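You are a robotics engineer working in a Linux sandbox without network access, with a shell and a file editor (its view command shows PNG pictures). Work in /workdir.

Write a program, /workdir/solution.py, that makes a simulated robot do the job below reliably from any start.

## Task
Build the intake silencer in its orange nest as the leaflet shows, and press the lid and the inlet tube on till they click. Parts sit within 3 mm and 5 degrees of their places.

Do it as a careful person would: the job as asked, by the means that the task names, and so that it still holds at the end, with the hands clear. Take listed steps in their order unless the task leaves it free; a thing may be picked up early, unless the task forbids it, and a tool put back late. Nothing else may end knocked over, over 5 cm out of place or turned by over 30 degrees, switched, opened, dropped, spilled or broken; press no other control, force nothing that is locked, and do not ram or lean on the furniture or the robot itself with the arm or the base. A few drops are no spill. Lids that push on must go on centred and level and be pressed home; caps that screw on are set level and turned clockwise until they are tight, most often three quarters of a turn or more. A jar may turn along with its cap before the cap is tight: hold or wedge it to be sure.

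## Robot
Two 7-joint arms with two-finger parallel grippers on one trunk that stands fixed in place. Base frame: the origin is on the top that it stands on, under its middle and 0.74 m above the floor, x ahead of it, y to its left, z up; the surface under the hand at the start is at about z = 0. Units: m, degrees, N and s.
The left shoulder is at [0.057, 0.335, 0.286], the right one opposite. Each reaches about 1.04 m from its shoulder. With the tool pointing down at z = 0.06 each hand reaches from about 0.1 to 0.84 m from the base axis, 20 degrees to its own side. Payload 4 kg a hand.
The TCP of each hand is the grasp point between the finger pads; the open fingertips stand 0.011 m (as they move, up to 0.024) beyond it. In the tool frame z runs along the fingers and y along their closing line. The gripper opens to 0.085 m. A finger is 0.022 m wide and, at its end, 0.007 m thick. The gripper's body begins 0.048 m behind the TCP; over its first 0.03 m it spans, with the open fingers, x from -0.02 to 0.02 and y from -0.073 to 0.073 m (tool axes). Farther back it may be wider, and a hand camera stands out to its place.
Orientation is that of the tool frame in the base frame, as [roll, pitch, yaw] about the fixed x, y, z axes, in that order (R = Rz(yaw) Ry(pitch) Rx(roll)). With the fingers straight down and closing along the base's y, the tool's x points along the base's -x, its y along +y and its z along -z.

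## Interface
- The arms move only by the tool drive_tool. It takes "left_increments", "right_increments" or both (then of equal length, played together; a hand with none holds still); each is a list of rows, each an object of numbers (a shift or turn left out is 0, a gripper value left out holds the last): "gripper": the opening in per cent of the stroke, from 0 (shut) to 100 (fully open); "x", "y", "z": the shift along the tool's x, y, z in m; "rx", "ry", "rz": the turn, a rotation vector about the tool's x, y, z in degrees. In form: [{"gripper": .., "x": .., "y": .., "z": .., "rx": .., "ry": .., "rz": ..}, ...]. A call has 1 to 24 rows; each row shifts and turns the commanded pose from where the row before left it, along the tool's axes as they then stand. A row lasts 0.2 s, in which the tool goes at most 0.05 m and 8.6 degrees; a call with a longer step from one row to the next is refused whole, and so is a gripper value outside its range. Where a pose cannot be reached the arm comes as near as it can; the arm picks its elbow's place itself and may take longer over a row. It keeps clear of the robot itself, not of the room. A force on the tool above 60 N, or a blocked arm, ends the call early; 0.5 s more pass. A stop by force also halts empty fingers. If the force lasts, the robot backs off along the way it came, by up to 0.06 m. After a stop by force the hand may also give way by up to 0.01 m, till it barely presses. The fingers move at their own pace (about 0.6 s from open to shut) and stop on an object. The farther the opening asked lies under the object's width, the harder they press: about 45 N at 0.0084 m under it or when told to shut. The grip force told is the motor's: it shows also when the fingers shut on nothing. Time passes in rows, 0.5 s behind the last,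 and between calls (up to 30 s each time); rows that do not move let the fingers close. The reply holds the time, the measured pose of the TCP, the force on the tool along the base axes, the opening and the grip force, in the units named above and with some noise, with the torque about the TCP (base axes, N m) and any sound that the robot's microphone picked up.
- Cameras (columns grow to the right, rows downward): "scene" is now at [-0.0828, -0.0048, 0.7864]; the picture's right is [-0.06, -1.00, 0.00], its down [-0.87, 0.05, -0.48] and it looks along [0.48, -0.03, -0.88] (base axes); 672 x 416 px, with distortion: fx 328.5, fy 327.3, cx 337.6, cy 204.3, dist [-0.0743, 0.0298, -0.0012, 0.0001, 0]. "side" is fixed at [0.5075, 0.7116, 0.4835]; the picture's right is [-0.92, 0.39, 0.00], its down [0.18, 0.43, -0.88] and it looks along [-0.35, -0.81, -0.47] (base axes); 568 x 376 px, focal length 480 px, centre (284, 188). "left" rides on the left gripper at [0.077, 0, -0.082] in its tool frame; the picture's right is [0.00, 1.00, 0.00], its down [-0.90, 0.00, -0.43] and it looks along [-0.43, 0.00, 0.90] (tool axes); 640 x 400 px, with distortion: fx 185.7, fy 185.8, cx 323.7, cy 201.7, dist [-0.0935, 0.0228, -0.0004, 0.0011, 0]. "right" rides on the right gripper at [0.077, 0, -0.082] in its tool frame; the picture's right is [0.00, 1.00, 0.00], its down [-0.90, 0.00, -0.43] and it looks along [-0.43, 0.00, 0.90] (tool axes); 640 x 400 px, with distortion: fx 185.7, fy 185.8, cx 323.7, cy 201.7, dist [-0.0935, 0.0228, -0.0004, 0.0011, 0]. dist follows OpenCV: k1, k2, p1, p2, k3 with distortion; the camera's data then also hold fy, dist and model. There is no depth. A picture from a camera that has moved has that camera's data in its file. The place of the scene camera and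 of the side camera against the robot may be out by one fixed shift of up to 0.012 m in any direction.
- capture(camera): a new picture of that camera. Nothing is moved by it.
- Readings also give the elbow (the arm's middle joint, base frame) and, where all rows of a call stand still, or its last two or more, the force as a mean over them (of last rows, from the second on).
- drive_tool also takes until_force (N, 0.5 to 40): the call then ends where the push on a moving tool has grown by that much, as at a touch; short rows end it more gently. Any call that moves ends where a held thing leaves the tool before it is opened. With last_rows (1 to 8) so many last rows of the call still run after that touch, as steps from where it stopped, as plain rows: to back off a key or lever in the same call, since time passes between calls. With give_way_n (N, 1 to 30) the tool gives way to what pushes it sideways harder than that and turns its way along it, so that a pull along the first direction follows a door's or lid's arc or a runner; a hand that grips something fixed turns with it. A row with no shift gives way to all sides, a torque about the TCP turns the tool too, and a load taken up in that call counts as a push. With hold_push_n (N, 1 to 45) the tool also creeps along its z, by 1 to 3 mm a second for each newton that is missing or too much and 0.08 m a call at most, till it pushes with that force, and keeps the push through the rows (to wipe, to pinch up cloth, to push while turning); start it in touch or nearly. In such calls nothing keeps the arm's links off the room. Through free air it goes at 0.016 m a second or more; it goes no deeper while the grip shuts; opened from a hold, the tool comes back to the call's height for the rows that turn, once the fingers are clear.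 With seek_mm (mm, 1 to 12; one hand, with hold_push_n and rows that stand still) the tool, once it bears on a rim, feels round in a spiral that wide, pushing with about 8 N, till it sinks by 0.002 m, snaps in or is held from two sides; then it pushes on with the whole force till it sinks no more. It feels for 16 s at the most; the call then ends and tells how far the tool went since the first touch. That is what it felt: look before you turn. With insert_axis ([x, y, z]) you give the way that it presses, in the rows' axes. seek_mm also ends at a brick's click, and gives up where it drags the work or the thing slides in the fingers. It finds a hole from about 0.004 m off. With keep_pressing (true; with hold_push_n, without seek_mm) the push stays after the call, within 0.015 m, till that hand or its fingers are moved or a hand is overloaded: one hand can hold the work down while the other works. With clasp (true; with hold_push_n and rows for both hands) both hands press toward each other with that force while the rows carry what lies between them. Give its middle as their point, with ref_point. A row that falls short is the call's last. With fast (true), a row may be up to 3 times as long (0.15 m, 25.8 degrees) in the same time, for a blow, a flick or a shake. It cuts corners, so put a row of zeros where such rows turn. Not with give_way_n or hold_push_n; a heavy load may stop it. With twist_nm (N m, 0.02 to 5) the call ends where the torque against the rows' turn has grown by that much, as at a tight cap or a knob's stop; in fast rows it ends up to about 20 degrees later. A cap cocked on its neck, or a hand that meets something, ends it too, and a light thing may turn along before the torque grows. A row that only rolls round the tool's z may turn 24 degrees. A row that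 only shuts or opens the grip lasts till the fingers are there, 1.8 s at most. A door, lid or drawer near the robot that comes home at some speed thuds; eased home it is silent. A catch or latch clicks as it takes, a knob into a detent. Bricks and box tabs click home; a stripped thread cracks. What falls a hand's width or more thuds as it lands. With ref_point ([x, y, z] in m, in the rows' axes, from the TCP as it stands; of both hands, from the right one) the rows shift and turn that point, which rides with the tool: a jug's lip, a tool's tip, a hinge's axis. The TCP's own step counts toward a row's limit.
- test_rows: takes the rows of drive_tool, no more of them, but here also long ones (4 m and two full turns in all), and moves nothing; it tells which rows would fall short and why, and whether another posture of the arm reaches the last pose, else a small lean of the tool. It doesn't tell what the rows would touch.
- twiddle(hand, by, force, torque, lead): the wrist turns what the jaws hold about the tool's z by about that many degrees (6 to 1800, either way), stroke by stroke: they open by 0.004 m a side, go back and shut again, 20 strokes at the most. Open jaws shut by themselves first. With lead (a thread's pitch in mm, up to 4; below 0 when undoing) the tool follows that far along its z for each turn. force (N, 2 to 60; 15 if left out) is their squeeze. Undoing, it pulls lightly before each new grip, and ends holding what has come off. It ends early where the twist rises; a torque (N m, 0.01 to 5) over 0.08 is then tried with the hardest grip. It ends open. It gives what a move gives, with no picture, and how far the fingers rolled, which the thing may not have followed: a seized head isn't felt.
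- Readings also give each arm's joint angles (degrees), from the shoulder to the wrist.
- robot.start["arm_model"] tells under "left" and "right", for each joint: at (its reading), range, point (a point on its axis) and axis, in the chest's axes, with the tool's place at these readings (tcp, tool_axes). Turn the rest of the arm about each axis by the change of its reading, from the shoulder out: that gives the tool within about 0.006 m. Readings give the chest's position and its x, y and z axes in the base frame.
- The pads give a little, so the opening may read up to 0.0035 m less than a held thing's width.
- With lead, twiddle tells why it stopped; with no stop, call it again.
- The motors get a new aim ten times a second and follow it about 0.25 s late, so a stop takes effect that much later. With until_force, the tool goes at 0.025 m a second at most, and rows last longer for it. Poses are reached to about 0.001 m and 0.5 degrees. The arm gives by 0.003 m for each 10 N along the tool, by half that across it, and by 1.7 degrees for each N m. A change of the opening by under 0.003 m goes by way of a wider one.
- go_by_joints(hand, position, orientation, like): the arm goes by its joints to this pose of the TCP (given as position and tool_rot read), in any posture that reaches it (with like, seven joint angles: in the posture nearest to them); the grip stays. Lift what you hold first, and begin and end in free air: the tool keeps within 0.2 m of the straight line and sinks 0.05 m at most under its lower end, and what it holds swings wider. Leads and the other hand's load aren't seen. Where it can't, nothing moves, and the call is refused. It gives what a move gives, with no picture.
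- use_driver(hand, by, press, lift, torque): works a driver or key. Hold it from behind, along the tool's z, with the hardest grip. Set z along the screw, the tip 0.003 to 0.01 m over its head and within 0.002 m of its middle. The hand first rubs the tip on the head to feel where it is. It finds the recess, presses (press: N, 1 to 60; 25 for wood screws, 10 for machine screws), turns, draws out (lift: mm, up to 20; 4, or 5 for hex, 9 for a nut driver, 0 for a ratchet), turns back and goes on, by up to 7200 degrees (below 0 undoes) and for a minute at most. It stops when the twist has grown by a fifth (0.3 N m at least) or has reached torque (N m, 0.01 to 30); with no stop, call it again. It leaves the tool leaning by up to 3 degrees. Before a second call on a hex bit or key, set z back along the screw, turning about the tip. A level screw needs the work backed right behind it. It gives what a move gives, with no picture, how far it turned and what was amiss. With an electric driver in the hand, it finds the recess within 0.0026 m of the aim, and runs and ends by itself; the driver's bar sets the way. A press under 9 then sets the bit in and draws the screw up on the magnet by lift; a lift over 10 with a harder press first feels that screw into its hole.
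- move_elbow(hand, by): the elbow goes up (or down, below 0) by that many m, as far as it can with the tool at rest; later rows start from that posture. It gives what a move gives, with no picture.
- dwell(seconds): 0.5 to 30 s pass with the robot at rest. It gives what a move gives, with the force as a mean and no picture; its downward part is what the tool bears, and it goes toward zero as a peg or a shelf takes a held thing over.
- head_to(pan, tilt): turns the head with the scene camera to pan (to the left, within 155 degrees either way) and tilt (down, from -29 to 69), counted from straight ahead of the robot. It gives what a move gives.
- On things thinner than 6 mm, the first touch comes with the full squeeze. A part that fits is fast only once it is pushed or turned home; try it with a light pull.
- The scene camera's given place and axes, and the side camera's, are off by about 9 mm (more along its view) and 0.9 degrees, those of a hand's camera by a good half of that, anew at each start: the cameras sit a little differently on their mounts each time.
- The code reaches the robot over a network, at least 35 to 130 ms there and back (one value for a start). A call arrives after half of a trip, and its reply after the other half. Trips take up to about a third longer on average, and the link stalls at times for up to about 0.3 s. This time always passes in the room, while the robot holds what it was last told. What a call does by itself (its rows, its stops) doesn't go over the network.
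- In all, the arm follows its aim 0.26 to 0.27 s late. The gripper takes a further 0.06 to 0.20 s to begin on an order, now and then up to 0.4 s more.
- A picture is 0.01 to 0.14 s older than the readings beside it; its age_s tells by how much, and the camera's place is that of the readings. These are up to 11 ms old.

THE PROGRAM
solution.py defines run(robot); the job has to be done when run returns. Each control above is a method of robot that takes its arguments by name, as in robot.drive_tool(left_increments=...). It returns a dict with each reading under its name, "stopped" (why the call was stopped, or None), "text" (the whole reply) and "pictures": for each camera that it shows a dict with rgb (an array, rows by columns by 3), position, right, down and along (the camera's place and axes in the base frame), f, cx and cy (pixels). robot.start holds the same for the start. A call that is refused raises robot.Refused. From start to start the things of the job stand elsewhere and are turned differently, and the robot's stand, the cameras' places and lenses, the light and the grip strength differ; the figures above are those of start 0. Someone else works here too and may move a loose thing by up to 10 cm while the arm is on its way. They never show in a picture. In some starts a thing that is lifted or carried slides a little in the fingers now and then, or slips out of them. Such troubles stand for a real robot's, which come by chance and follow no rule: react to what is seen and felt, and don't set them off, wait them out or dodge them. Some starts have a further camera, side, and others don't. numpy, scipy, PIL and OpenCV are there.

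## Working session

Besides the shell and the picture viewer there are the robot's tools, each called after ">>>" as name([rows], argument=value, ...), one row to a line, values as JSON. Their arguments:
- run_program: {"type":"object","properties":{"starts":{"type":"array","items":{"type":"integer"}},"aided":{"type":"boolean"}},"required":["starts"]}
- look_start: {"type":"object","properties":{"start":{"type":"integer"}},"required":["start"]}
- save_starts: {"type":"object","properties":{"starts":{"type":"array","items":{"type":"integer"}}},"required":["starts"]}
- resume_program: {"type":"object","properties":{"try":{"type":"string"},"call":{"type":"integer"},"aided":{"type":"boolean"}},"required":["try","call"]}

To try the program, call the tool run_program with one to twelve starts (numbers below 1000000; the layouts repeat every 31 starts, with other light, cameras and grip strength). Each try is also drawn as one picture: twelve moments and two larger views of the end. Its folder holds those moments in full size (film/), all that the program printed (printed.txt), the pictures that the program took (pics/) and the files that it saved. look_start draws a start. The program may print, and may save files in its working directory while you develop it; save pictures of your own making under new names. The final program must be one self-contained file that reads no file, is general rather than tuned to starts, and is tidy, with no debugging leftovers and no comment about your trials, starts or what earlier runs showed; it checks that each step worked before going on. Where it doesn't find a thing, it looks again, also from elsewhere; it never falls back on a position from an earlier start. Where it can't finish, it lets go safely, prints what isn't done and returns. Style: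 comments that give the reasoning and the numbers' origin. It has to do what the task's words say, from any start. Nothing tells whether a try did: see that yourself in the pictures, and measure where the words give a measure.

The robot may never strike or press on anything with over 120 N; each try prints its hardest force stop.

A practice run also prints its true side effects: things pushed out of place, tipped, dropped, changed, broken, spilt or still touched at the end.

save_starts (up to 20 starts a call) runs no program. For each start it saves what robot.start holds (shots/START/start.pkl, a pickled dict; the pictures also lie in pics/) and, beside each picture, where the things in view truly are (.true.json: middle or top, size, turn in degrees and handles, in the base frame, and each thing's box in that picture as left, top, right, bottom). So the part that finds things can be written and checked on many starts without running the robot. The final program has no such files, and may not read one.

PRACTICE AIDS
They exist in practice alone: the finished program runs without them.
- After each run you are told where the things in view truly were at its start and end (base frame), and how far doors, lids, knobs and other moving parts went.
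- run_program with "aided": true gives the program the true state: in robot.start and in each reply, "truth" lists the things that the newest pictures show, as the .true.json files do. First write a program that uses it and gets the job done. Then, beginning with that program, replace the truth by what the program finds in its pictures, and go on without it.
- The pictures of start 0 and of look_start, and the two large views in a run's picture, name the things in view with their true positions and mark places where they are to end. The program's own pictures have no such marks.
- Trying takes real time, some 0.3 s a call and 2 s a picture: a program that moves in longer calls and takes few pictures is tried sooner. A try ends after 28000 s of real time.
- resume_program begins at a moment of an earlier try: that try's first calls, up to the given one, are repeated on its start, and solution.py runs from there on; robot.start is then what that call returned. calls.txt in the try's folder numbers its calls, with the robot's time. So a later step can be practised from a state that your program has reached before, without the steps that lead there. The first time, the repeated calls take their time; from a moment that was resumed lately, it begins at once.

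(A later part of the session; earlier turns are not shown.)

>>> run_program(starts=[322,323,324,325,326,327,328,329,330,331])

```text
start 322: the program ran to its end; ended at 265 s after 180 calls; force stops 0; side effects: none; picture: runs/029_start322/film.png
truly, at the start (base frame, m): silencer bowl middle [0.26, 0.083, 0.013], turned -59.0 degrees; slotted core middle [0.597, 0.016, 0.018], turned -37.0 degrees; pleated element middle [0.242, -0.116, 0.016], turned -70.0 degrees; silencer lid middle [0.556, -0.185, 0.019], turned -143.0 degrees; inlet tube middle [0.436, -0.047, 0.023], turned -61.0 degrees; leaflet middle [0.488, 0.295, 0.133], turned 15.0 degrees; white peg board middle [0.59, 0.07, 0.009], turned 0.0 degrees
truly, at the end (base frame, m): silencer bowl middle [0.401, 0.02, 0.023], turned -52.0 degrees; slotted core middle [0.401, 0.021, 0.032], turned -17.0 degrees; pleated element middle [0.401, 0.02, 0.03], turned -65.0 degrees; silencer lid middle [0.401, 0.02, 0.047], turned -142.0 degrees; inlet tube middle [0.401, 0.02, 0.078], turned -61.0 degrees; leaflet middle [0.488, 0.295, 0.133], turned 15.0 degrees
the bowl is seated
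the core is seated
the element is seated
the lid is seated
the tube is seated
the silencer is built

start 323: the program ran to its end; ended at 278 s after 183 calls; force stops 0; side effects: none; picture: runs/029_start323/film.png
truly, at the start (base frame, m): silencer bowl middle [0.262, 0.05, 0.013], turned -97.0 degrees; slotted core middle [0.342, -0.033, 0.028], turned -31.0 degrees; pleated element middle [0.35, -0.12, 0.016], turned 147.0 degrees; silencer lid middle [0.579, -0.166, 0.019], turned -178.0 degrees; inlet tube middle [0.494, -0.09, 0.023], turned -178.0 degrees; leaflet middle [0.51, 0.311, 0.133], turned 11.0 degrees; white peg board middle [0.59, 0.07, 0.009], turned 0.0 degrees
truly, at the end (base frame, m): silencer bowl middle [0.4, 0.02, 0.023], turned -77.0 degrees; slotted core middle [0.4, 0.02, 0.032], turned 5.0 degrees; pleated element middle [0.4, 0.02, 0.03], turned -178.0 degrees; silencer lid middle [0.4, 0.02, 0.047], turned -166.0 degrees; inlet tube middle [0.4, 0.02, 0.078], turned -177.0 degrees; leaflet middle [0.51, 0.311, 0.133], turned 11.0 degrees
the bowl is seated
the core is seated
the element is seated
the lid is seated
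trouble: stopped in row 8 (right hand): the held thing left the tool
the tube is seated
the silencer is built

start 324: the program ran to its end; ended at 262 s after 163 calls; force stops 0; side effects: none; picture: runs/029_start324/film.png
truly, at the start (base frame, m): silencer bowl middle [0.191, -0.119, 0.013], turned 27.0 degrees; slotted core middle [0.276, -0.01, 0.028], turned -135.0 degrees; pleated element middle [0.28, 0.149, 0.016], turned -67.0 degrees; silencer lid middle [0.183, -0.231, 0.019], turned -157.0 degrees; inlet tube middle [0.284, -0.174, 0.023], turned -45.0 degrees; leaflet middle [0.583, -0.072, 0.133], turned -83.0 degrees; white peg board middle [0.37, -0.19, 0.009], turned -90.0 degrees
truly, at the end (base frame, m): silencer bowl middle [0.32, 0.0, 0.023], turned 61.0 degrees; slotted core middle [0.32, 0.0, 0.032], turned -101.0 degrees; pleated element middle [0.32, 0.001, 0.03], turned -48.0 degrees; silencer lid middle [0.32, 0.0, 0.047], turned -156.0 degrees; inlet tube middle [0.32, 0.0, 0.078], turned -45.0 degrees; white peg board middle [0.37, -0.19, 0.009], turned -90.0 degrees
the bowl is seated
the core is seated
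the element is seated
the lid is seated
the tube is seated
the silencer is built

start 325: the program ran to its end; ended at 237 s after 160 calls; force stops 0; side effects: none; picture: runs/029_start325/film.png
truly, at the start (base frame, m): silencer bowl middle [0.368, 0.307, 0.013], turned -21.0 degrees; slotted core middle [0.41, 0.114, 0.018], turned -29.0 degrees; pleated element middle [0.273, 0.25, 0.016], turned -90.0 degrees; silencer lid middle [0.191, -0.123, 0.019], turned 176.0 degrees; inlet tube middle [0.108, 0.156, 0.023], turned 60.0 degrees; white peg board middle [0.32, -0.09, 0.009], turned -90.0 degrees; leaflet middle [0.579, 0.186, 0.133], turned -91.0 degrees; blue elements bin middle [0.58, 0.72, 0.045], turned -88.0 degrees
truly, at the end (base frame, m): silencer bowl middle [0.27, 0.101, 0.023], turned -15.0 degrees; slotted core middle [0.27, 0.1, 0.032], turned -22.0 degrees; pleated element middle [0.271, 0.101, 0.03], turned -83.0 degrees; silencer lid middle [0.27, 0.101, 0.047], turned -154.0 degrees; inlet tube middle [0.27, 0.101, 0.078], turned 45.0 degrees; leaflet middle [0.579, 0.186, 0.133], turned -91.0 degrees; white peg board middle [0.32, -0.09, 0.009], turned -90.0 degrees
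the bowl is seated
the core is seated
the element is seated
the lid is seated
the tube is seated
the silencer is built

start 326: the program ran to its end; ended at 294 s after 200 calls; force stops 0; side effects: none; picture: runs/029_start326/film.png
truly, at the start (base frame, m): silencer bowl middle [0.244, 0.231, 0.013], turned -118.0 degrees; slotted core middle [0.197, 0.119, 0.018], turned 166.0 degrees; pleated element middle [0.361, 0.17, 0.016], turned -44.0 degrees; silencer lid middle [0.101, 0.106, 0.019], turned 145.0 degrees; inlet tube middle [0.332, -0.037, 0.023], turned 18.0 degrees; leaflet middle [0.572, 0.104, 0.133], turned -85.0 degrees; white peg board middle [0.32, -0.14, 0.009], turned -90.0 degrees; blue elements bin middle [0.58, 0.67, 0.045], turned -88.0 degrees
truly, at the end (base frame, m): silencer bowl middle [0.27, 0.05, 0.023], turned -112.0 degrees; slotted core middle [0.27, 0.049, 0.032], turned 160.0 degrees; pleated element middle [0.27, 0.049, 0.03], turned -38.0 degrees; silencer lid middle [0.27, 0.05, 0.047], turned 146.0 degrees; inlet tube middle [0.27, 0.05, 0.078], turned 18.0 degrees; white peg board middle [0.32, -0.14, 0.009], turned -90.0 degrees; leaflet middle [0.572, 0.104, 0.133], turned -85.0 degrees
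the bowl is seated
trouble: stopped in row 9 (right hand): the held thing left the tool
the core is seated
the element is seated
trouble: the lid is no longer where it was
the lid is seated
the tube is seated
the silencer is built

start 327: the program ran to its end; ended at 285 s after 176 calls; force stops 0; side effects: none; picture: runs/029_start327/film.png
truly, at the start (base frame, m): silencer bowl middle [0.135, 0.176, 0.013], turned -166.0 degrees; slotted core middle [0.365, 0.161, 0.018], turned 135.0 degrees; pleated element middle [0.336, 0.299, 0.016], turned -38.0 degrees; silencer lid middle [0.052, -0.094, 0.019], turned 157.0 degrees; inlet tube middle [0.141, 0.011, 0.023], turned 82.0 degrees; leaflet middle [0.514, 0.064, 0.133], turned -96.0 degrees; blue elements bin middle [0.53, 0.72, 0.045], turned -88.0 degrees; white peg board middle [0.27, -0.09, 0.009], turned -90.0 degrees
truly, at the end (base frame, m): silencer bowl middle [0.219, 0.1, 0.023], turned 168.0 degrees; slotted core middle [0.219, 0.099, 0.032], turned 138.0 degrees; pleated element middle [0.22, 0.1, 0.03], turned -36.0 degrees; silencer lid middle [0.219, 0.1, 0.047], turned 158.0 degrees; inlet tube middle [0.219, 0.1, 0.078], turned 43.0 degrees; leaflet middle [0.514, 0.064, 0.133], turned -96.0 degrees
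the bowl is seated
the core is seated
the element is seated
the lid is seated
the tube is seated
the silencer is built

start 328: the program ran to its end; ended at 248 s after 161 calls; force stops 0; side effects: none; picture: runs/029_start328/film.png
truly, at the start (base frame, m): silencer bowl middle [0.181, 0.124, 0.013], turned 117.0 degrees; slotted core middle [0.325, 0.144, 0.018], turned -1.0 degrees; pleated element middle [0.478, 0.168, 0.016], turned 124.0 degrees; silencer lid middle [0.451, 0.085, 0.019], turned -75.0 degrees; inlet tube middle [0.488, 0.005, 0.023], turned 55.0 degrees; white peg board middle [0.37, -0.14, 0.009], turned -90.0 degrees; leaflet middle [0.64, 0.064, 0.133], turned -95.0 degrees
truly, at the end (base frame, m): silencer bowl middle [0.319, 0.05, 0.023], turned 111.0 degrees; slotted core middle [0.319, 0.049, 0.032], turned 6.0 degrees; pleated element middle [0.32, 0.05, 0.03], turned 88.0 degrees; silencer lid middle [0.319, 0.05, 0.047], turned -73.0 degrees; inlet tube middle [0.319, 0.05, 0.078], turned 54.0 degrees; white peg board middle [0.37, -0.14, 0.009], turned -90.0 degrees
the bowl is seated
the core is seated
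the element is seated
the lid is seated
the tube is seated
the silencer is built

start 329: the program ran to its end; ended at 240 s after 162 calls; force stops 0; side effects: none; picture: runs/029_start329/film.png
truly, at the start (base frame, m): silencer bowl middle [0.381, 0.316, 0.013], turned -113.0 degrees; slotted core middle [0.202, -0.032, 0.018], turned -14.0 degrees; pleated element middle [0.231, 0.187, 0.016], turned 139.0 degrees; silencer lid middle [0.446, 0.103, 0.019], turned -20.0 degrees; inlet tube middle [0.486, -0.158, 0.023], turned -58.0 degrees; white peg board middle [0.37, -0.14, 0.009], turned -90.0 degrees; leaflet middle [0.626, 0.12, 0.133], turned -88.0 degrees; blue elements bin middle [0.63, 0.67, 0.045], turned -88.0 degrees
truly, at the end (base frame, m): silencer bowl middle [0.321, 0.05, 0.023], turned -147.0 degrees; slotted core middle [0.321, 0.05, 0.032], turned -3.0 degrees; pleated element middle [0.32, 0.05, 0.03], turned 150.0 degrees; silencer lid middle [0.321, 0.05, 0.047], turned -49.0 degrees; inlet tube middle [0.321, 0.05, 0.078], turned -13.0 degrees; white peg board middle [0.37, -0.14, 0.009], turned -90.0 degrees; leaflet middle [0.626, 0.12, 0.133], turned -88.0 degrees
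the bowl is seated
the core is seated
the element is seated
the lid is seated
the tube is seated
the silencer is built

start 330: the program ran to its end; ended at 257 s after 180 calls; force stops 0; side effects: none; picture: runs/029_start330/film.png
truly, at the start (base frame, m): silencer bowl middle [0.243, 0.15, 0.013], turned -147.0 degrees; slotted core middle [0.408, 0.183, 0.018], turned 111.0 degrees; pleated element middle [0.433, -0.073, 0.016], turned -167.0 degrees; silencer lid middle [0.27, -0.135, 0.019], turned -112.0 degrees; inlet tube middle [0.204, -0.219, 0.023], turned 179.0 degrees; white peg board middle [0.37, -0.19, 0.009], turned -90.0 degrees; leaflet middle [0.603, 0.043, 0.133], turned -99.0 degrees
truly, at the end (base frame, m): silencer bowl middle [0.319, 0.0, 0.023], turned -143.0 degrees; slotted core middle [0.319, 0.0, 0.032], turned 115.0 degrees; pleated element middle [0.32, 0.0, 0.03], turned -163.0 degrees; silencer lid middle [0.319, 0.0, 0.047], turned -112.0 degrees; inlet tube middle [0.319, 0.0, 0.078], turned 179.0 degrees; white peg board middle [0.37, -0.19, 0.009], turned -90.0 degrees
trouble: the bowl is no longer where it was
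the bowl is seated
the core is seated
the element is seated
the lid is seated
the tube is seated
the silencer is built

start 331: the program ran to its end; ended at 252 s after 161 calls; force stops 0; side effects: none; picture: runs/029_start331/film.png
truly, at the start (base frame, m): silencer bowl middle [0.24, 0.029, 0.013], turned 168.0 degrees; slotted core middle [0.256, -0.122, 0.018], turned 58.0 degrees; pleated element middle [0.286, 0.173, 0.016], turned 11.0 degrees; silencer lid middle [0.17, 0.124, 0.019], turned -139.0 degrees; inlet tube middle [0.304, -0.414, 0.023], turned -145.0 degrees; leaflet middle [0.622, -0.049, 0.133], turned -93.0 degrees; white peg board middle [0.37, -0.24, 0.009], turned -90.0 degrees
truly, at the end (base frame, m): silencer bowl middle [0.32, -0.05, 0.023], turned -180.0 degrees; slotted core middle [0.321, -0.051, 0.032], turned 70.0 degrees; pleated element middle [0.321, -0.05, 0.03], turned 23.0 degrees; silencer lid middle [0.32, -0.05, 0.047], turned -139.0 degrees; inlet tube middle [0.32, -0.05, 0.078], turned -145.0 degrees; white peg board middle [0.37, -0.24, 0.009], turned -90.0 degrees
the bowl is seated
the core is seated
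the element is seated
the lid is seated
the tube is seated
the silencer is built
```

>>> run_program(starts=[332,333,334,335,336,337,338,339,340])

```text
start 332: the program ran to its end; ended at 238 s after 159 calls; force stops 0; side effects: none; picture: runs/030_start332/film.png
truly, at the start (base frame, m): silencer bowl middle [0.249, 0.096, 0.013], turned 94.0 degrees; slotted core middle [0.178, -0.005, 0.018], turned -134.0 degrees; pleated element middle [0.245, -0.211, 0.016], turned -52.0 degrees; silencer lid middle [0.123, -0.197, 0.019], turned -95.0 degrees; inlet tube middle [0.302, -0.23, 0.023], turned -36.0 degrees; leaflet middle [0.529, 0.073, 0.133], turned -77.0 degrees; white peg board middle [0.37, -0.24, 0.009], turned -90.0 degrees
truly, at the end (base frame, m): silencer bowl middle [0.32, -0.05, 0.023], turned 104.0 degrees; slotted core middle [0.32, -0.05, 0.032], turned -124.0 degrees; pleated element middle [0.32, -0.05, 0.03], turned -42.0 degrees; silencer lid middle [0.32, -0.05, 0.047], turned -95.0 degrees; inlet tube middle [0.32, -0.05, 0.078], turned -51.0 degrees; white peg board middle [0.37, -0.24, 0.009], turned -90.0 degrees; leaflet middle [0.529, 0.073, 0.133], turned -77.0 degrees
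the bowl is seated
the core is seated
the element is seated
the lid is seated
the tube is seated
the silencer is built

start 333: the program ran to its end; ended at 312 s after 206 calls; force stops 0; side effects: none; picture: runs/030_start333/film.png
truly, at the start (base frame, m): silencer bowl middle [0.328, 0.218, 0.013], turned -180.0 degrees; slotted core middle [0.397, -0.101, 0.008], turned 121.0 degrees; pleated element middle [0.185, 0.011, 0.016], turned -92.0 degrees; silencer lid middle [0.162, 0.227, 0.019], turned 114.0 degrees; inlet tube middle [0.424, 0.051, 0.023], turned -31.0 degrees; leaflet middle [0.616, 0.156, 0.133], turned -96.0 degrees; white peg board middle [0.345, -0.119, 0.009], turned -59.0 degrees
truly, at the end (base frame, m): silencer bowl middle [0.32, 0.051, 0.023], turned 170.0 degrees; slotted core middle [0.32, 0.051, 0.032], turned -118.0 degrees; pleated element middle [0.319, 0.051, 0.03], turned -87.0 degrees; silencer lid middle [0.32, 0.051, 0.047], turned 115.0 degrees; inlet tube middle [0.32, 0.051, 0.078], turned -30.0 degrees; white peg board middle [0.345, -0.119, 0.009], turned -59.0 degrees; leaflet middle [0.616, 0.156, 0.133], turned -96.0 degrees
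the bowl is seated
the core is seated
the element is seated
the lid is seated
the tube is seated
the silencer is built

start 334: the program ran to its end; ended at 263 s after 181 calls; force stops 0; side effects: none; picture: runs/030_start334/film.png
truly, at the start (base frame, m): silencer bowl middle [0.318, 0.246, 0.013], turned -126.0 degrees; slotted core middle [0.231, -0.051, 0.028], turned 107.0 degrees; pleated element middle [0.317, -0.044, 0.016], turned 116.0 degrees; silencer lid middle [0.033, -0.112, 0.019], turned 99.0 degrees; inlet tube middle [0.112, -0.068, 0.023], turned 59.0 degrees; leaflet middle [0.51, -0.042, 0.133], turned -98.0 degrees; white peg board middle [0.27, -0.24, 0.009], turned -90.0 degrees
truly, at the end (base frame, m): silencer bowl middle [0.22, -0.05, 0.023], turned -120.0 degrees; slotted core middle [0.219, -0.05, 0.032], turned 129.0 degrees; pleated element middle [0.22, -0.051, 0.03], turned 121.0 degrees; silencer lid middle [0.22, -0.05, 0.047], turned 114.0 degrees; inlet tube middle [0.22, -0.05, 0.078], turned 43.0 degrees; white peg board middle [0.27, -0.24, 0.009], turned -90.0 degrees; blue elements bin middle [0.53, 0.57, 0.045], turned -88.0 degrees; leaflet middle [0.51, -0.042, 0.133], turned -98.0 degrees
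the bowl is seated
the core is seated
the element is seated
the lid is seated
the tube is seated
the silencer is built

start 335: the program ran to its end; ended at 249 s after 176 calls; force stops 0; side effects: none; picture: runs/030_start335/film.png
truly, at the start (base frame, m): silencer bowl middle [0.278, 0.028, 0.013], turned 45.0 degrees; slotted core middle [0.408, 0.031, 0.028], turned 113.0 degrees; pleated element middle [0.266, -0.166, 0.016], turned 172.0 degrees; silencer lid middle [0.373, -0.13, 0.019], turned 76.0 degrees; inlet tube middle [0.485, -0.069, 0.023], turned 142.0 degrees; leaflet middle [0.453, 0.308, 0.133], turned -6.0 degrees; white peg board middle [0.59, 0.07, 0.009], turned 0.0 degrees
truly, at the end (base frame, m): silencer bowl middle [0.401, 0.02, 0.023], turned 52.0 degrees; slotted core middle [0.4, 0.02, 0.032], turned 110.0 degrees; pleated element middle [0.401, 0.021, 0.03], turned 178.0 degrees; silencer lid middle [0.401, 0.02, 0.047], turned 75.0 degrees; inlet tube middle [0.401, 0.02, 0.078], turned 142.0 degrees; leaflet middle [0.453, 0.308, 0.133], turned -6.0 degrees
the bowl is seated
the core is seated
the element is seated
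the lid is seated
the tube is seated
the silencer is built

start 336: the program ran to its end; ended at 265 s after 179 calls; force stops 0; side effects: none; picture: runs/030_start336/film.png
truly, at the start (base frame, m): silencer bowl middle [0.304, 0.233, 0.013], turned -53.0 degrees; slotted core middle [0.421, -0.12, 0.03], turned -64.0 degrees; pleated element middle [0.423, 0.11, 0.016], turned -152.0 degrees; silencer lid middle [0.169, 0.059, 0.019], turned -115.0 degrees; inlet tube middle [0.324, -0.114, 0.023], turned -143.0 degrees; leaflet middle [0.619, 0.012, 0.133], turned -80.0 degrees; white peg board middle [0.392, -0.121, 0.009], turned -98.0 degrees
truly, at the end (base frame, m): silencer bowl middle [0.319, 0.05, 0.023], turned -43.0 degrees; slotted core middle [0.319, 0.05, 0.032], turned -52.0 degrees; pleated element middle [0.319, 0.05, 0.03], turned -141.0 degrees; silencer lid middle [0.319, 0.05, 0.047], turned -113.0 degrees; inlet tube middle [0.319, 0.05, 0.078], turned -128.0 degrees; white peg board middle [0.392, -0.121, 0.009], turned -98.0 degrees
the bowl is seated
the core is seated
the element is seated
trouble: stopped in row 12 (left hand): the held thing left the tool
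the lid is seated
the tube is seated
the silencer is built

start 337: the program ran to its end; ended at 330 s after 206 calls; force stops 0; side effects: none; picture: runs/030_start337/film.png
truly, at the start (base frame, m): silencer bowl middle [0.319, 0.378, 0.013], turned -129.0 degrees; slotted core middle [0.386, -0.06, 0.018], turned 177.0 degrees; pleated element middle [0.238, 0.145, 0.016], turned -162.0 degrees; silencer lid middle [0.45, 0.077, 0.019], turned 31.0 degrees; inlet tube middle [0.458, -0.082, 0.023], turned -16.0 degrees; leaflet middle [0.611, 0.09, 0.133], turned -90.0 degrees; white peg board middle [0.37, -0.14, 0.009], turned -90.0 degrees
truly, at the end (base frame, m): silencer bowl middle [0.32, 0.05, 0.023], turned -121.0 degrees; slotted core middle [0.321, 0.05, 0.032], turned -176.0 degrees; pleated element middle [0.32, 0.05, 0.03], turned -169.0 degrees; silencer lid middle [0.32, 0.05, 0.047], turned -82.0 degrees; inlet tube middle [0.32, 0.05, 0.078], turned -16.0 degrees; white peg board middle [0.37, -0.14, 0.009], turned -90.0 degrees
the bowl is seated
the core is seated
the element is seated
trouble: stopped in row 9 (right hand): the held thing left the tool
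the lid is seated
the tube is seated
the silencer is built

start 338: the program ran to its end; ended at 261 s after 171 calls; force stops 0; side effects: none; picture: runs/030_start338/film.png
truly, at the start (base frame, m): silencer bowl middle [0.054, -0.12, 0.013], turned 64.0 degrees; slotted core middle [0.406, -0.003, 0.018], turned 58.0 degrees; pleated element middle [0.219, 0.062, 0.016], turned 45.0 degrees; silencer lid middle [0.33, -0.432, 0.019], turned -179.0 degrees; inlet tube middle [0.1, -0.216, 0.023], turned 147.0 degrees; leaflet middle [0.562, 0.006, 0.133], turned -96.0 degrees; white peg board middle [0.32, -0.29, 0.009], turned -90.0 degrees
truly, at the end (base frame, m): silencer bowl middle [0.27, -0.1, 0.023], turned 68.0 degrees; slotted core middle [0.27, -0.1, 0.032], turned 2.0 degrees; pleated element middle [0.269, -0.101, 0.03], turned 49.0 degrees; silencer lid middle [0.27, -0.1, 0.047], turned -178.0 degrees; inlet tube middle [0.27, -0.1, 0.078], turned -109.0 degrees; white peg board middle [0.32, -0.29, 0.009], turned -90.0 degrees; blue elements bin middle [0.58, 0.52, 0.045], turned -88.0 degrees
the bowl is seated
the core is seated
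the element is seated
the lid is seated
the tube is seated
the silencer is built

start 339: the program ran to its end; ended at 265 s after 171 calls; force stops 0; side effects: none; picture: runs/030_start339/film.png
truly, at the start (base frame, m): silencer bowl middle [0.303, 0.333, 0.013], turned -54.0 degrees; slotted core middle [0.164, -0.11, 0.018], turned -112.0 degrees; pleated element middle [0.109, 0.075, 0.016], turned 164.0 degrees; silencer lid middle [0.141, -0.003, 0.019], turned -113.0 degrees; inlet tube middle [0.264, -0.004, 0.023], turned -177.0 degrees; leaflet middle [0.552, 0.08, 0.133], turned -80.0 degrees; white peg board middle [0.32, -0.09, 0.009], turned -90.0 degrees
truly, at the end (base frame, m): silencer bowl middle [0.27, 0.1, 0.023], turned -44.0 degrees; slotted core middle [0.271, 0.1, 0.032], turned -92.0 degrees; pleated element middle [0.271, 0.1, 0.03], turned -176.0 degrees; silencer lid middle [0.27, 0.1, 0.047], turned -113.0 degrees; inlet tube middle [0.27, 0.1, 0.078], turned -177.0 degrees; leaflet middle [0.552, 0.08, 0.133], turned -80.0 degrees; white peg board middle [0.32, -0.09, 0.009], turned -90.0 degrees
the bowl is seated
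the core is seated
the element is seated
the lid is seated
the tube is seated
the silencer is built

start 340: the program ran to its end; ended at 284 s after 175 calls; force stops 0; side effects: none; picture: runs/030_start340/film.png
truly, at the start (base frame, m): silencer bowl middle [0.176, 0.15, 0.013], turned 12.0 degrees; slotted core middle [0.291, 0.136, 0.028], turned -147.0 degrees; pleated element middle [0.327, 0.255, 0.016], turned 102.0 degrees; silencer lid middle [0.181, 0.04, 0.019], turned 109.0 degrees; inlet tube middle [0.433, 0.113, 0.023], turned -48.0 degrees; white peg board middle [0.37, -0.09, 0.009], turned -90.0 degrees; leaflet middle [0.64, 0.07, 0.133], turned -93.0 degrees; blue elements bin middle [0.63, 0.72, 0.045], turned -88.0 degrees
truly, at the end (base frame, m): silencer bowl middle [0.321, 0.1, 0.023], turned 18.0 degrees; slotted core middle [0.321, 0.099, 0.032], turned -142.0 degrees; pleated element middle [0.32, 0.1, 0.03], turned 92.0 degrees; silencer lid middle [0.321, 0.1, 0.047], turned 110.0 degrees; inlet tube middle [0.321, 0.1, 0.078], turned -47.0 degrees; white peg board middle [0.37, -0.09, 0.009], turned -90.0 degrees
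the bowl is seated
the core is seated
the element is seated
the lid is seated
the tube is seated
the silencer is built
```

```bash
cd /workdir; ls runs/030_start337; ls runs/030_start337/film; head -c 1200 runs/030_start337/calls.txt; echo; for d in runs/028_* runs/029_* runs/030_*; do echo "$d clicks=$(grep -ci click $d/calls.txt) thud=$(grep -ci thud $d/calls.txt) troubles=$(grep -c trouble $d/printed.txt)"; done; grep -h trouble runs/028_*/printed.txt runs/029_*/printed.txt runs/030_*/printed.txt | sed 's/row [0-9]*//' | sort | uniq -c
```

```text
calls.txt
film
film.png
pics
printed.txt
solution.py
00_0s.png
01_12s.png
02_31s.png
03_57s.png
04_80s.png
05_99s.png
06_131s.png
07_162s.png
08_198s.png
09_238s.png
10_284s.png
11_330s.png
1 0.7 s test_rows
2 6.1 s drive_tool
3 6.9 s drive_tool
4 7.0 s test_rows
5 12.4 s drive_tool
6 12.4 s capture
7 13.7 s test_rows
8 17.4 s drive_tool
9 17.5 s capture
10 17.7 s test_rows
11 21.7 s drive_tool
12 21.7 s capture
13 21.9 s test_rows
14 25.7 s drive_tool
15 25.7 s capture
16 25.9 s test_rows
17 31.3 s drive_tool
18 32.7 s drive_tool
19 32.8 s capture
20 35.2 s test_rows
21 39.2 s drive_tool
22 39.3 s test_rows
23 42.7 s drive_tool
24 42.7 s capture
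25 42.9 s test_rows
26 46.7 s drive_tool
27 46.7 s capture
28 46.9 s test_rows
29 50.9 s drive_tool
30 51.0 s capture
31 51.2 s test_rows
32 56.5 s drive_tool
33 57.9 s drive_tool
34 58.0 s capture
35 60.3 s test_rows
36 60.4 s test_rows
37 63.8 s drive_tool
38 63.8 s capture
39 64.0 s test_rows
40 67.6 s drive_tool
41 67.6 s capture
42 68.6 s test_rows
43 70.5 s drive_tool
44 70.6 s capture
45 73.5 s drive_tool
46 75.2 s drive_tool
47 75.3 s test_rows
48 80.3 s drive_tool
49 80.3 s capture
50 84.0 s drive_tool
51 85.0 s drive_tool
52 86.6 s drive_tool
53 86.8 s test_rows
54 88.3 s drive_tool
55 88.4 s capture
56 88.6 s test_rows
57 92.0 s drive_tool
58 92.0 s capture
59 92.4 s test_rows
60 92.5 s test_rows
61 94.7 s drive_to
runs/028_start310 clicks=0 thud=0 troubles=0
runs/028_start311 clicks=0 thud=0 troubles=0
runs/028_start312 clicks=0 thud=0 troubles=4
runs/028_start313 clicks=0 thud=0 troubles=0
runs/028_start314 clicks=0 thud=0 troubles=4
runs/028_start315 clicks=0 thud=0 troubles=0
runs/028_start316 clicks=0 thud=0 troubles=0
runs/028_start317 clicks=0 thud=0 troubles=3
runs/028_start318 clicks=0 thud=0 troubles=0
runs/028_start319 clicks=0 thud=0 troubles=0
runs/028_start320 clicks=0 thud=0 troubles=0
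runs/028_start321 clicks=0 thud=0 troubles=0
runs/029_start322 clicks=0 thud=0 troubles=0
runs/029_start323 clicks=0 thud=0 troubles=1
runs/029_start324 clicks=0 thud=0 troubles=0
runs/029_start325 clicks=0 thud=0 troubles=0
runs/029_start326 clicks=0 thud=0 troubles=2
runs/029_start327 clicks=0 thud=0 troubles=0
runs/029_start328 clicks=0 thud=0 troubles=0
runs/029_start329 clicks=0 thud=0 troubles=0
runs/029_start330 clicks=0 thud=0 troubles=1
runs/029_start331 clicks=0 thud=0 troubles=0
runs/030_start332 clicks=0 thud=0 troubles=0
runs/030_start333 clicks=0 thud=0 troubles=0
runs/030_start334 clicks=0 thud=0 troubles=0
runs/030_start335 clicks=0 thud=0 troubles=0
runs/030_start336 clicks=0 thud=0 troubles=1
runs/030_start337 clicks=0 thud=0 troubles=1
runs/030_start338 clicks=0 thud=0 troubles=0
runs/030_start339 clicks=0 thud=0 troubles=0
runs/030_start340 clicks=0 thud=0 troubles=0
      1 trouble: no way to carry the bowl
      5 trouble: stopped in  (left hand): the held thing left the tool
      5 trouble: stopped in  (right hand): the held thing left the tool
      1 trouble: the bowl is no longer where it was
      1 trouble: the bowl is not seen in its seat
      2 trouble: the bowl stopped short of its seat
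      1 trouble: the fingers did not close on the element
      1 trouble: the lid is no longer where it was
```

View /workdir/runs/030_start337/film.png

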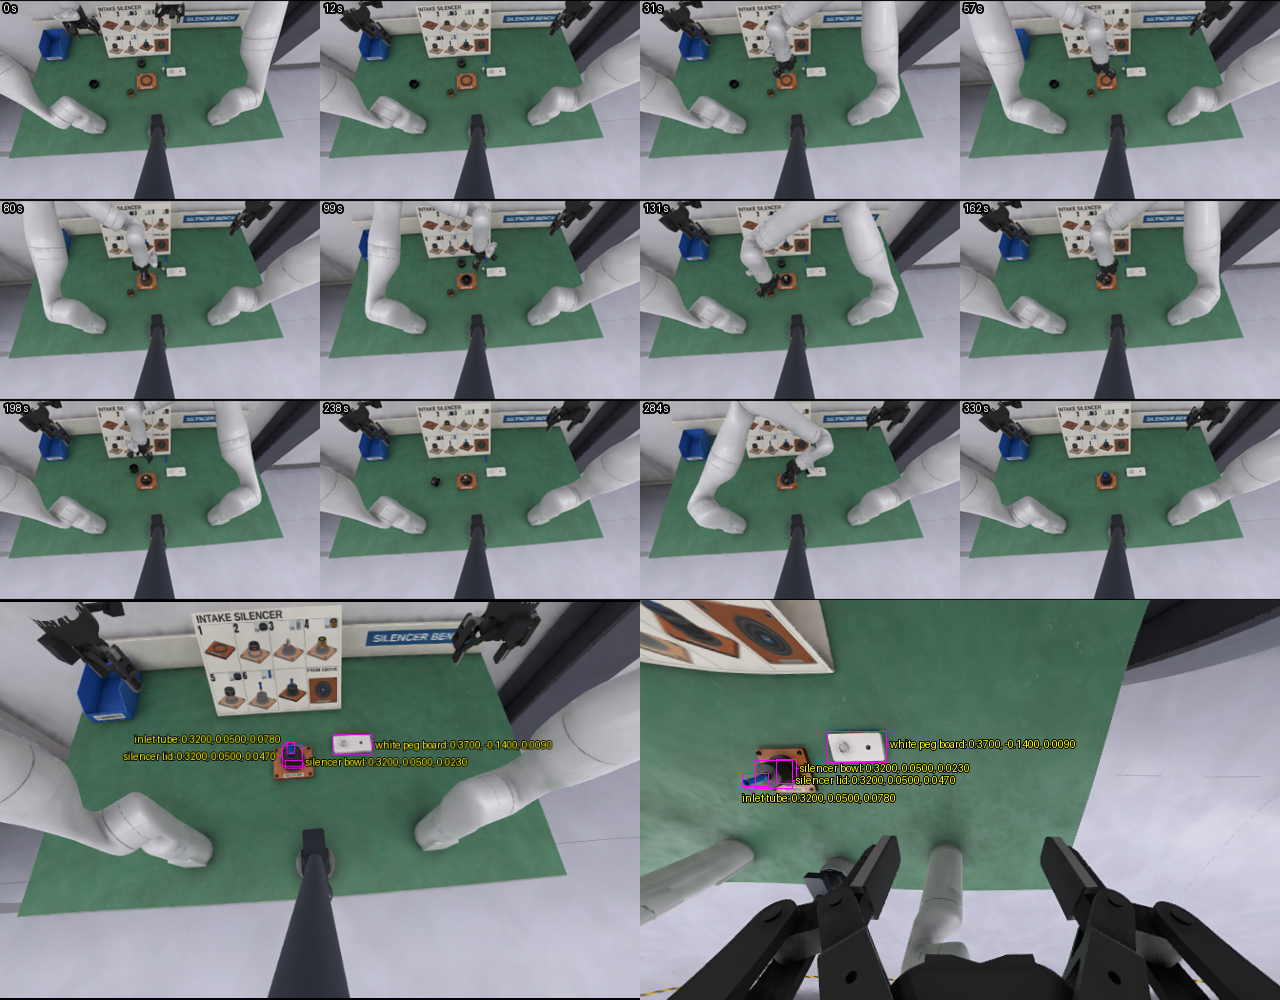

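```bash
cd /workdir; grep -nEi "open\(|pickle|imwrite|imread|truth|debug|trial|start [0-9]|TODO|practice" solution.py; sed -n 1,60p solution.py; python -m pyflakes solution.py 2>&1 | head
```

```text
1121:            # Each move lands about half a millimetre off at random, so one reading is only part of the truth.
"""Builds the intake silencer in its nest: bowl, core, element, lid, inlet tube.

The head camera finds the nest, the leaflet and the wall. Each hand camera is calibrated on the
nest and then measures the parts, which are all bodies of revolution. Every move is first played
through on a model of the arm and the bench. Each part goes round one loop (look, grip, carry,
feel into place, look) until a picture shows it seated, so a part that was moved, slid or fell is
simply found again.

Lengths are in metres and angles in radians. Sizes of things are measured from pictures of them;
figures of the robot are from its data sheet. Scores run from 0 to 1, and a look-alike seldom gets
over a half. Costs only rank choices: one unit is about as bad as leaning the hand by 20 degrees.
"""
import copy
import functools
import itertools
from collections import namedtuple

import cv2
import numpy as np
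from scipy.optimize import least_squares
from scipy.spatial.transform import Rotation

MM = 1e-3
DEG = np.pi / 180
UP = np.array([0.0, 0.0, 1.0])
HANDS = ('left', 'right')


class Stuck(Exception):
    """The job cannot go on."""


class Upset(Exception):
    """A step went wrong in a way that a fresh look and another attempt may mend."""


# ------------------------------------------------------------------------------------ geometry

def norm(v):
    return np.linalg.norm(v, axis=-1)


def unit(v):
    return v / np.maximum(norm(v), 1e-12)[..., None]


def heading(angle):
    return np.stack([np.cos(angle), np.sin(angle), np.zeros_like(angle)], -1)


def spin(angle):
    """Matrix of a turn about the vertical."""
    return Rotation.from_rotvec(UP * angle).as_matrix()


def wrap(angle):
    return (angle + np.pi) % (2 * np.pi) - np.pi


def angle_between(a, b):
python3.13: No module named pyflakes
```

```bash
cd /workdir; grep -n -i "click" solution.py; n=$(grep -n "^class Job" solution.py | cut -d: -f1); echo $n; sed -n "1500,1825p" solution.py
```

```text
1273:        self.clicked = False  # whether the part that is being fitted has been heard to click
1281:        self.clicked |= 'snap' in sounds or 'click' in sounds
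1322:        elif part.snaps and self.clicked or self.transfer(part, [SEAT, REST]):
1323:            if part.snaps and not self.clicked:
1708:        hover, self.clicked = arm.position[2], False
1716:            if self.clicked or self.excess() < part.catch:
1731:        if not self.clicked:
1733:        if not self.clicked and self.excess() < self.load.part.catch:
1742:        if not self.clicked:
1745:        if not self.clicked:
1746:            raise Upset(f'the {part.name} did not click')
1770:        # The element's grey cap merges with the ring, which feigns a tilt; a true one would keep the lid from clicking.
1783:        bench.states[part], self.clicked = home, False
1796:        for step in (self.release,) if self.clicked else (self.set_down, self.put_down_here):  # never lift the stack
1263
        yield from (spot.origin + 0.025 * UP for spot, _, _ in bench.slabs())
        sweep = np.r_[0.16 * heading(YAWS[::4]), 0.32 * heading(YAWS[::2])]
        yield from filter(self.may_hold, bench.nest.origin + sweep + 0.02 * UP)

    def may_hold(self, point):
        """Whether a point is on the open bench. The arms' columns have white and black spots that look like parts."""
        return (self.bench.on_mat(point) > 0 and point[0] > BACK and clearance(self.bench.furniture(), point) > -0.01
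                and clearance([arm.column for arm in self.arms], point) > 0.02)

    def locate(self, part):
        """Finds a part and measures it with the camera of the arm that is to take it."""
        visits = []
        for point in self.leads(part):
            if sum(norm(point - old) < 0.03 for old in visits) > 1:  # a second look may succeed; a third will not
                continue
            visits.append(point)
            guess = self.bench.states.get(part) or self.bench.resting(part, point, UP)
            for arm in self.ranked_arms(part, guess, [SEAT, REST]):
                try:
                    self.use(arm)
                    state = self.inspect(part, point)
                except Upset as upset:
                    self.recover(upset)
                    continue
                if state:
                    return state
                break
            self.bench.states.pop(part, None)
        raise Stuck(f'the {part.name} was not found')

    # Planning.

    def puts(self, load, errand):
        """Tool poses that end an errand, and their costs. On the mat a part is set upright if that can be."""
        bench, (part, grip, width) = self.bench, load
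        lean = upright_lean(grip)
        upright = abs(lean) < 50 * DEG  # the hand cannot lean farther over the table
        if errand == SEAT:
            yaw = YAWS if upright else YAWS[:0]
            return poses_holding(bench.home(part).foot, grip.foot, yaw, np.full(len(yaw), lean)), np.zeros(len(yaw))
        height = part.height / 2
        if errand == POUR:  # 20 degrees past level, and as low as the hand's body may then go
            lean, height = lean + 110 * DEG, 0.06
        elif not upright:  # the part goes on its side, for another grasp
            lean, height = (lean - np.sign(lean) * 90 * DEG) * (abs(grip.axis[1]) < 0.5), part.radius
        spots = bench.free_spots(part, self.last_seen.get(part, bench.nest.origin))[:24:3]
        rank, yaw = grid(np.arange(len(spots)), YAWS).T
        middles = spots[rank.astype(int)] + height * UP
        poses = raised(poses_holding(middles, part.middle(grip), yaw, np.full(len(yaw), lean)), width, 0.0)
        if upright:
            return poses, 0.15 * rank
        # That next grasp leans 45 degrees over the part's top end, so the hand needs room and reach on that side.
        axes = tool_axes(poses) @ grip.axis
        hand = middles + np.linspace(0.12, WRIST_TO_TCP, 3)[:, None, None] * unit(axes + UP)
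        room = clearance(bench.furniture() + [arm.column for arm in self.arms], hand).min(0)
        stretch = np.min([np.abs(norm(hand[-1] - arm.shoulder) - 0.48) for arm in self.arms], 0)
        repeats = sum((norm(middles - old.foot) < 0.05) * (axes @ old.axis > 0.8) for old in self.laid)
        return poses, 0.15 * rank + 6 * ramp(room, 0.11, 0.06) + 6 * ramp(stretch, 0.1, 0.2) + 3 * repeats

    def carries(self, arm, load, errand, start=None):
        """Routes for a held part. The real grip may be 1.5 mm off the planned one, and is granted that."""
        bench, (part, grip, width) = self.bench, load
        top = max([RING_TOP] + [other.seat + other.height for other in bench.seated])
        drop = {SEAT: HEADROOM + top - part.seat, REST: HEADROOM + 4 * MM, POUR: 0.0}[errand]
        shape = hand_shape([width, width + RELEASE], 0.0 if start else 1.5 * MM)
        return arm.routes(*self.puts(load, errand), shape, bench.things(skip=part), drop,
                          load_shape(part, grip), start, batches=4 if start else 8)

    def plan(self, arm, part, state, errands):
        """A grasp for the first of the errands that can be done, with the route to it."""
        bench = self.bench
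        things = bench.things(skip=part)
        lying = abs(state.axis[2]) < 0.2
        ways = [(errand, 0) for errand in errands] + [(REST, skew) for skew in SKEWS if lying]
        for (errand, skew), spare in itertools.product(ways, SPARES):
            poses, costs, width = grasps(part, state, bench.floor(part.middle(state)), skew)
            grips = [in_hand(part, state, *frame(pose), skew == BY_ENDS) for pose in poses]
            for failed in self.failed_grasps:
                costs += 2 * (norm(poses[:, :3] - failed[:3]) < 4 * MM) * (norm(wrap(poses - failed)[:, 3:]) < 8 * DEG)
            verdicts = {}  # many grasps give the same grip, and so the same prospects at the other end
            for i, grip in enumerate(grips):
                key = tuple(np.round(np.r_[grip.foot, 0.03 * grip.axis], 4))
                if key not in verdicts:
                    puts, lean = self.puts(Load(part, grip, width), errand)[0][:len(YAWS)], abs(upright_lean(grip))
                    room = arm.room(puts, hand_shape([width, width + RELEASE]), [TABLE] + things).max(initial=0)
                    cost = 3 * min(lean, 2.0) + 3 * (lean > 50 * DEG) + 0.6 * ramp(room, 2 * MM, 0.5 * MM)
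                    verdicts[key] = cost if room > 0.5 * MM else np.inf
                costs[i] += verdicts[key]
            good = np.flatnonzero(np.isfinite(costs))
            drop = max(0.035, (2 * part.radius if lying else part.height) + 5 * MM)
            picks = arm.routes(poses[good], costs[good], hand_shape([width, width + spare]),
                               things + [part.solid(state, -3 * MM)], drop)
            for pick in itertools.islice(picks, 10):
                load = Load(part, grips[good[pick.goal]], width)
                for carry in itertools.islice(self.carries(arm, load, errand, pick), 2):
                    if arm is not self.arm or arm.allowed(pick, carry):
                        return Plan(pick, width, spare, errand, costs[good[pick.goal]] + 4 * (errand == REST))
        return None

    def ranked_arms(self, part, state, errands):
        """The arm at work stays at work unless the other has a clearly better grasp."""
        costs = {}
        for arm in (self.arm, self.other(self.arm)):
            plan = self.plan(arm, part, state, errands)
            costs[arm] = (plan.cost if plan else 99) + 0.7 * (arm is not self.arm)
            if costs[arm] < 0.7:
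                return [arm, self.other(arm)]
        return sorted(costs, key=costs.get)

    # Handling.

    def transfer(self, part, errands):
        """Takes a part to the nest or to a better place; says whether it is now in the nest."""
        state = self.locate(part)
        if self.bench.traps(part, state):
            self.tip_out()
        elif self.pick(part, state, errands) == SEAT:
            self.insert()
            return True
        else:
            self.set_down()
        return False

    def tip_out(self):
        """Carries the bowl low over the mat, pours the core out there, and seats the bowl again."""
        bench = self.bench
        bench.states.pop(CORE, None)
        self.use(self.ranked_arms(BOWL, bench.home(BOWL), [POUR])[0])
        self.pick(BOWL, bench.home(BOWL), [POUR])
        bench.seated.pop()
        self.poured = True
        self.last_seen[BOWL] = self.last_seen[CORE] = self.carry(REST).path[-1, :3] * [1, 1, 0.5]
        route = self.carry(POUR)
        self.arm.travel(route._replace(path=route.path[::-1], hover=route.path[RISE - 1, 2]))  # back the same way
        self.insert()
        self.confirm(BOWL)

    def pick(self, part, state, errands):
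        """Grips a part for one of these errands, and gives that errand."""
        arm = self.arm
        plan = self.plan(arm, part, state, errands)
        if plan is None:
            self.in_the_way = self.bench.neighbour(part, state)
            self.use(self.other(arm))
            raise Upset(f'no grasp for the {part.name}')
        grasp = plan.route.path[-1]
        self.failed_grasps.append(grasp)  # struck off again once the part is in the fingers
        arm.travel(plan.route, plan.width + plan.spare)
        if part not in self.bench.seated:  # someone may have moved a loose part meanwhile
            find = self.bench.measure(part, [arm.picture()], state)
            if find.score < 0.7 * SURE or norm(part.middle(find.state) - part.middle(state)) > 3 * MM:
                raise Upset(f'the {part.name} is no longer where it was')
        if arm.plumb(grasp[2], 4 * MM, grasp, until_force=6):
            raise Upset(f'a finger met something beside the {part.name}')
        arm.open_to(0)
        if abs(arm.gap - plan.width) > 4 * MM:  # the pads give by up to 3.5 mm
            arm.open_to(plan.width + plan.spare)
            raise Upset(f'the fingers did not close on the {part.name}')
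        self.load = Load(part, in_hand(part, state, arm.position, arm.axes, plan.width != part.width), plan.width)
        self.bench.states.pop(part)
        self.failed_grasps.clear()
        return plan.errand

    def held_state(self):
        return State(self.arm.position + self.arm.axes @ self.load.grip.foot, self.arm.axes @ self.load.grip.axis)

    def holding(self):
        return self.load is not None and self.arm.gap > 0.7 * self.load.width  # the bowl may hang by its spigot

    def carry(self, errand):
        """Brings the held part over its place, by a route whose last pose would put it there."""
        arm = self.arm
        route = next(filter(arm.allowed, itertools.islice(self.carries(arm, self.load, errand), 12)), None)
        if route is None:
            raise Upset(f'no way to carry the {self.load.part.name}')
        arm.travel(route, step=0.03)
        return route

    def check_grip(self):
        """Sees whether the upright part in the fingers has slid along its axis, and allows for that."""
        arm, (part, grip, _) = self.arm, self.load
        if not self.holding():
            raise Upset(f'the {part.name} has left the fingers')
        state, views = self.held_state(), [arm.picture()]
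        covers, shifts = self.bench.covers(part, part.middle(state)), np.arange(-14, 9)[:, None] * MM * state.axis
        across = arm.axes[:, 1]  # one view cannot tell depth from height, but the pads hold the part sideways
        free = np.zeros((4, len(FREE)))
        free[:3, :3] = 3 * MM * state.axis, 0.5 * MM * across, 0.3 * MM * np.cross(across, state.axis)
        free[3, 3:6] = 3 * DEG * across
        starts = state, State(state.foot + shifts[part.rate(views, state, shifts, covers).argmax()], state.axis)
        seen, fit = max((part.refine(views, start, covers, free, (2, 1.5, 1.5)) for start in starts),
                        key=lambda result: result[1])
        slide = (part.middle(seen) - part.middle(state)) @ state.axis
        if fit > 0.5 and abs(slide) > 2 * MM:  # less is within the error of this measure
            self.load = self.load._replace(grip=State(grip.foot + slide * grip.axis, grip.axis))

    def excess(self):
        """How far the held part is above its seat."""
        return self.held_state().foot[2] - self.load.part.seat

    def lower(self, depth, force, step=2 * MM, over=None):
        """Goes down until it meets this force; slowly, since the arm's lag adds 4 N for each 5 mm/s."""
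        self.arm.plumb(self.arm.position[2] - depth, step, over, until_force=force)

    def insert(self):
        """Lowers the part by touch. It is let go only once it is in, for on a rim it would topple."""
        arm, part = self.arm, self.load.part
        goal = self.carry(SEAT).path[-1]
        hover, self.clicked = arm.position[2], False
        for radius in (1.4 * MM, 2.6 * MM):  # the parts have about 1 mm of play
            self.check_grip()
            self.lower(self.excess() + 3 * MM, 4, over=goal)
            if part.snaps:
                self.press_in()
            else:
                self.feel_round(goal, radius)
            if self.clicked or self.excess() < part.catch:
                return self.release()
            arm.plumb(hover, 5 * MM)
        raise Upset(f'the {part.name} stopped short of its seat')

    def feel_round(self, goal, radius):
        """Tries six places round the goal, lifting in between: dragged over a rim, the core would tip in the pads."""
        for nudge in radius * heading(YAWS[::4]):
            if self.excess() < self.load.part.catch:
                return
            self.arm.plumb(self.arm.position[2] + 3 * MM, 3 * MM)
            self.lower(self.excess() + 3 * MM, 4, over=goal + np.r_[nudge, 0, 0])

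    def press_in(self):
        """Finds the catch and presses with 18 N; the pads hold some 25 N before they slip."""
        if not self.clicked:
            self.arm.seek(18)
        if not self.clicked and self.excess() < self.load.part.catch:
            self.lower(self.excess() + 8 * MM, 18, MM)

    def push_home(self, part):
        """Presses on the middle of a part with the shut fingertips, which can push harder than the pads hold."""
        top = self.bench.home(part).foot + (part.height + part.catch + 2 * MM) * UP
        goal = self.go(poses_holding(top, [0, 0, tip_reach(0)], YAWS, 0 * YAWS), 0 * YAWS, 0, drop=0.02)
        hover = self.arm.position[2]
        self.lower(hover - goal[2] + part.catch + 4 * MM, 4, over=goal)
        if not self.clicked:
            self.lower(part.catch + 0.016, 36, MM)  # the arm gives 11 mm under that force
        self.arm.plumb(hover, 8 * MM)
        if not self.clicked:
            raise Upset(f'the {part.name} did not click')

    def set_down(self):
        goal = self.carry(REST).path[-1]
        self.lower(self.arm.position[2] - goal[2] + 4 * MM, 3, over=goal)
        self.laid.append(self.held_state())
        self.release()

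    def release(self):
        """Takes the load off, opens a little and rises clear."""
        arm, (part, _, width) = self.arm, self.load
        if norm(arm.give) > 0:
            arm.drive([(arm.position, arm.aim[1])] * 2)
        self.note(part, self.held_state())
        self.load = None
        arm.open_to(width + RELEASE)
        arm.plumb(arm.position[2] + part.height + 0.01, 0.012)

    def sits_true(self, part, views):
        """Whether these pictures show a part in its seat, well within the task's 3 mm and 5 degrees."""
        home = self.bench.home(part)
        level = self.bench.measure(part, views, home)
        state = self.bench.measure(part, views, level.state, FREE).state
        off = part.middle(state) - part.middle(home)
        # The element's grey cap merges with the ring, which feigns a tilt; a true one would keep the lid from clicking.
        tilt = angle_between(state.axis, UP) - 3 * DEG * (part is ELEMENT)
        return level.score > 0.8 * SURE and norm(off[:2]) < 2.6 * MM and abs(off[2]) < 2.8 * MM and tilt < 4 * DEG

    def confirm(self, part):
        """Counts a part as seated on two pictures; in doubt, a third from farther round decides."""
        bench, home = self.bench, self.bench.home(part)
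        top = home.foot + part.height * UP
        views = self.look_twice(top, distance=0.14)
        if not self.sits_true(part, views):
            views.append(self.look(top, views, distance=0.14, turned=True))
            if not self.sits_true(part, views):
                raise Upset(f'the {part.name} is not seen in its seat')
        bench.states[part], self.clicked = home, False
        if part in (CORE, ELEMENT):  # the part before is still loose, and still to be seen
            before = bench.seated[-1]
            if bench.measure(before, views, bench.home(before)).score < 0.3:
                bench.states.pop(bench.seated.pop())
                raise Upset(f'the {before.name} has left the nest')
        bench.seated.append(part)
        print(f'the {part.name} is seated')

    def recover(self, upset):
        """Ends with empty fingers, clear of everything."""
        print('trouble:', upset)
        arm = self.arm
        for step in (self.release,) if self.clicked else (self.set_down, self.put_down_here):  # never lift the stack
            try:
                if self.holding():
                    return step()
            except Upset as again:
                print('trouble:', again)
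        if self.load:
            self.last_seen[self.load.part], self.load = np.r_[arm.position[:2], 0.015], None
        if arm.position[2] < 0.15:
            arm.plumb(arm.position[2] + 0.04, 0.015, until_force=20)

    def put_down_here(self):
        self.lower(self.held_state().foot[2] + self.load.part.height, 4)
        self.release()

    def withdraw(self):
        if self.load:
            self.recover(Upset(f'the {self.load.part.name} is still held'))
        self.persist(self.make_way)


def run(robot):
    job = Job(robot)
    for stage in (job.build, job.withdraw):
        try:
            stage()
        except Exception as reason:  # whatever ends the work, nothing stays in the fingers or under the hand
            print('stopped:', repr(reason))
    left = PARTS[len(job.bench.seated) if job.bench else 0:]
    print('not done: ' + ', '.join(part.name for part in left) if left else 'the silencer is built')
```

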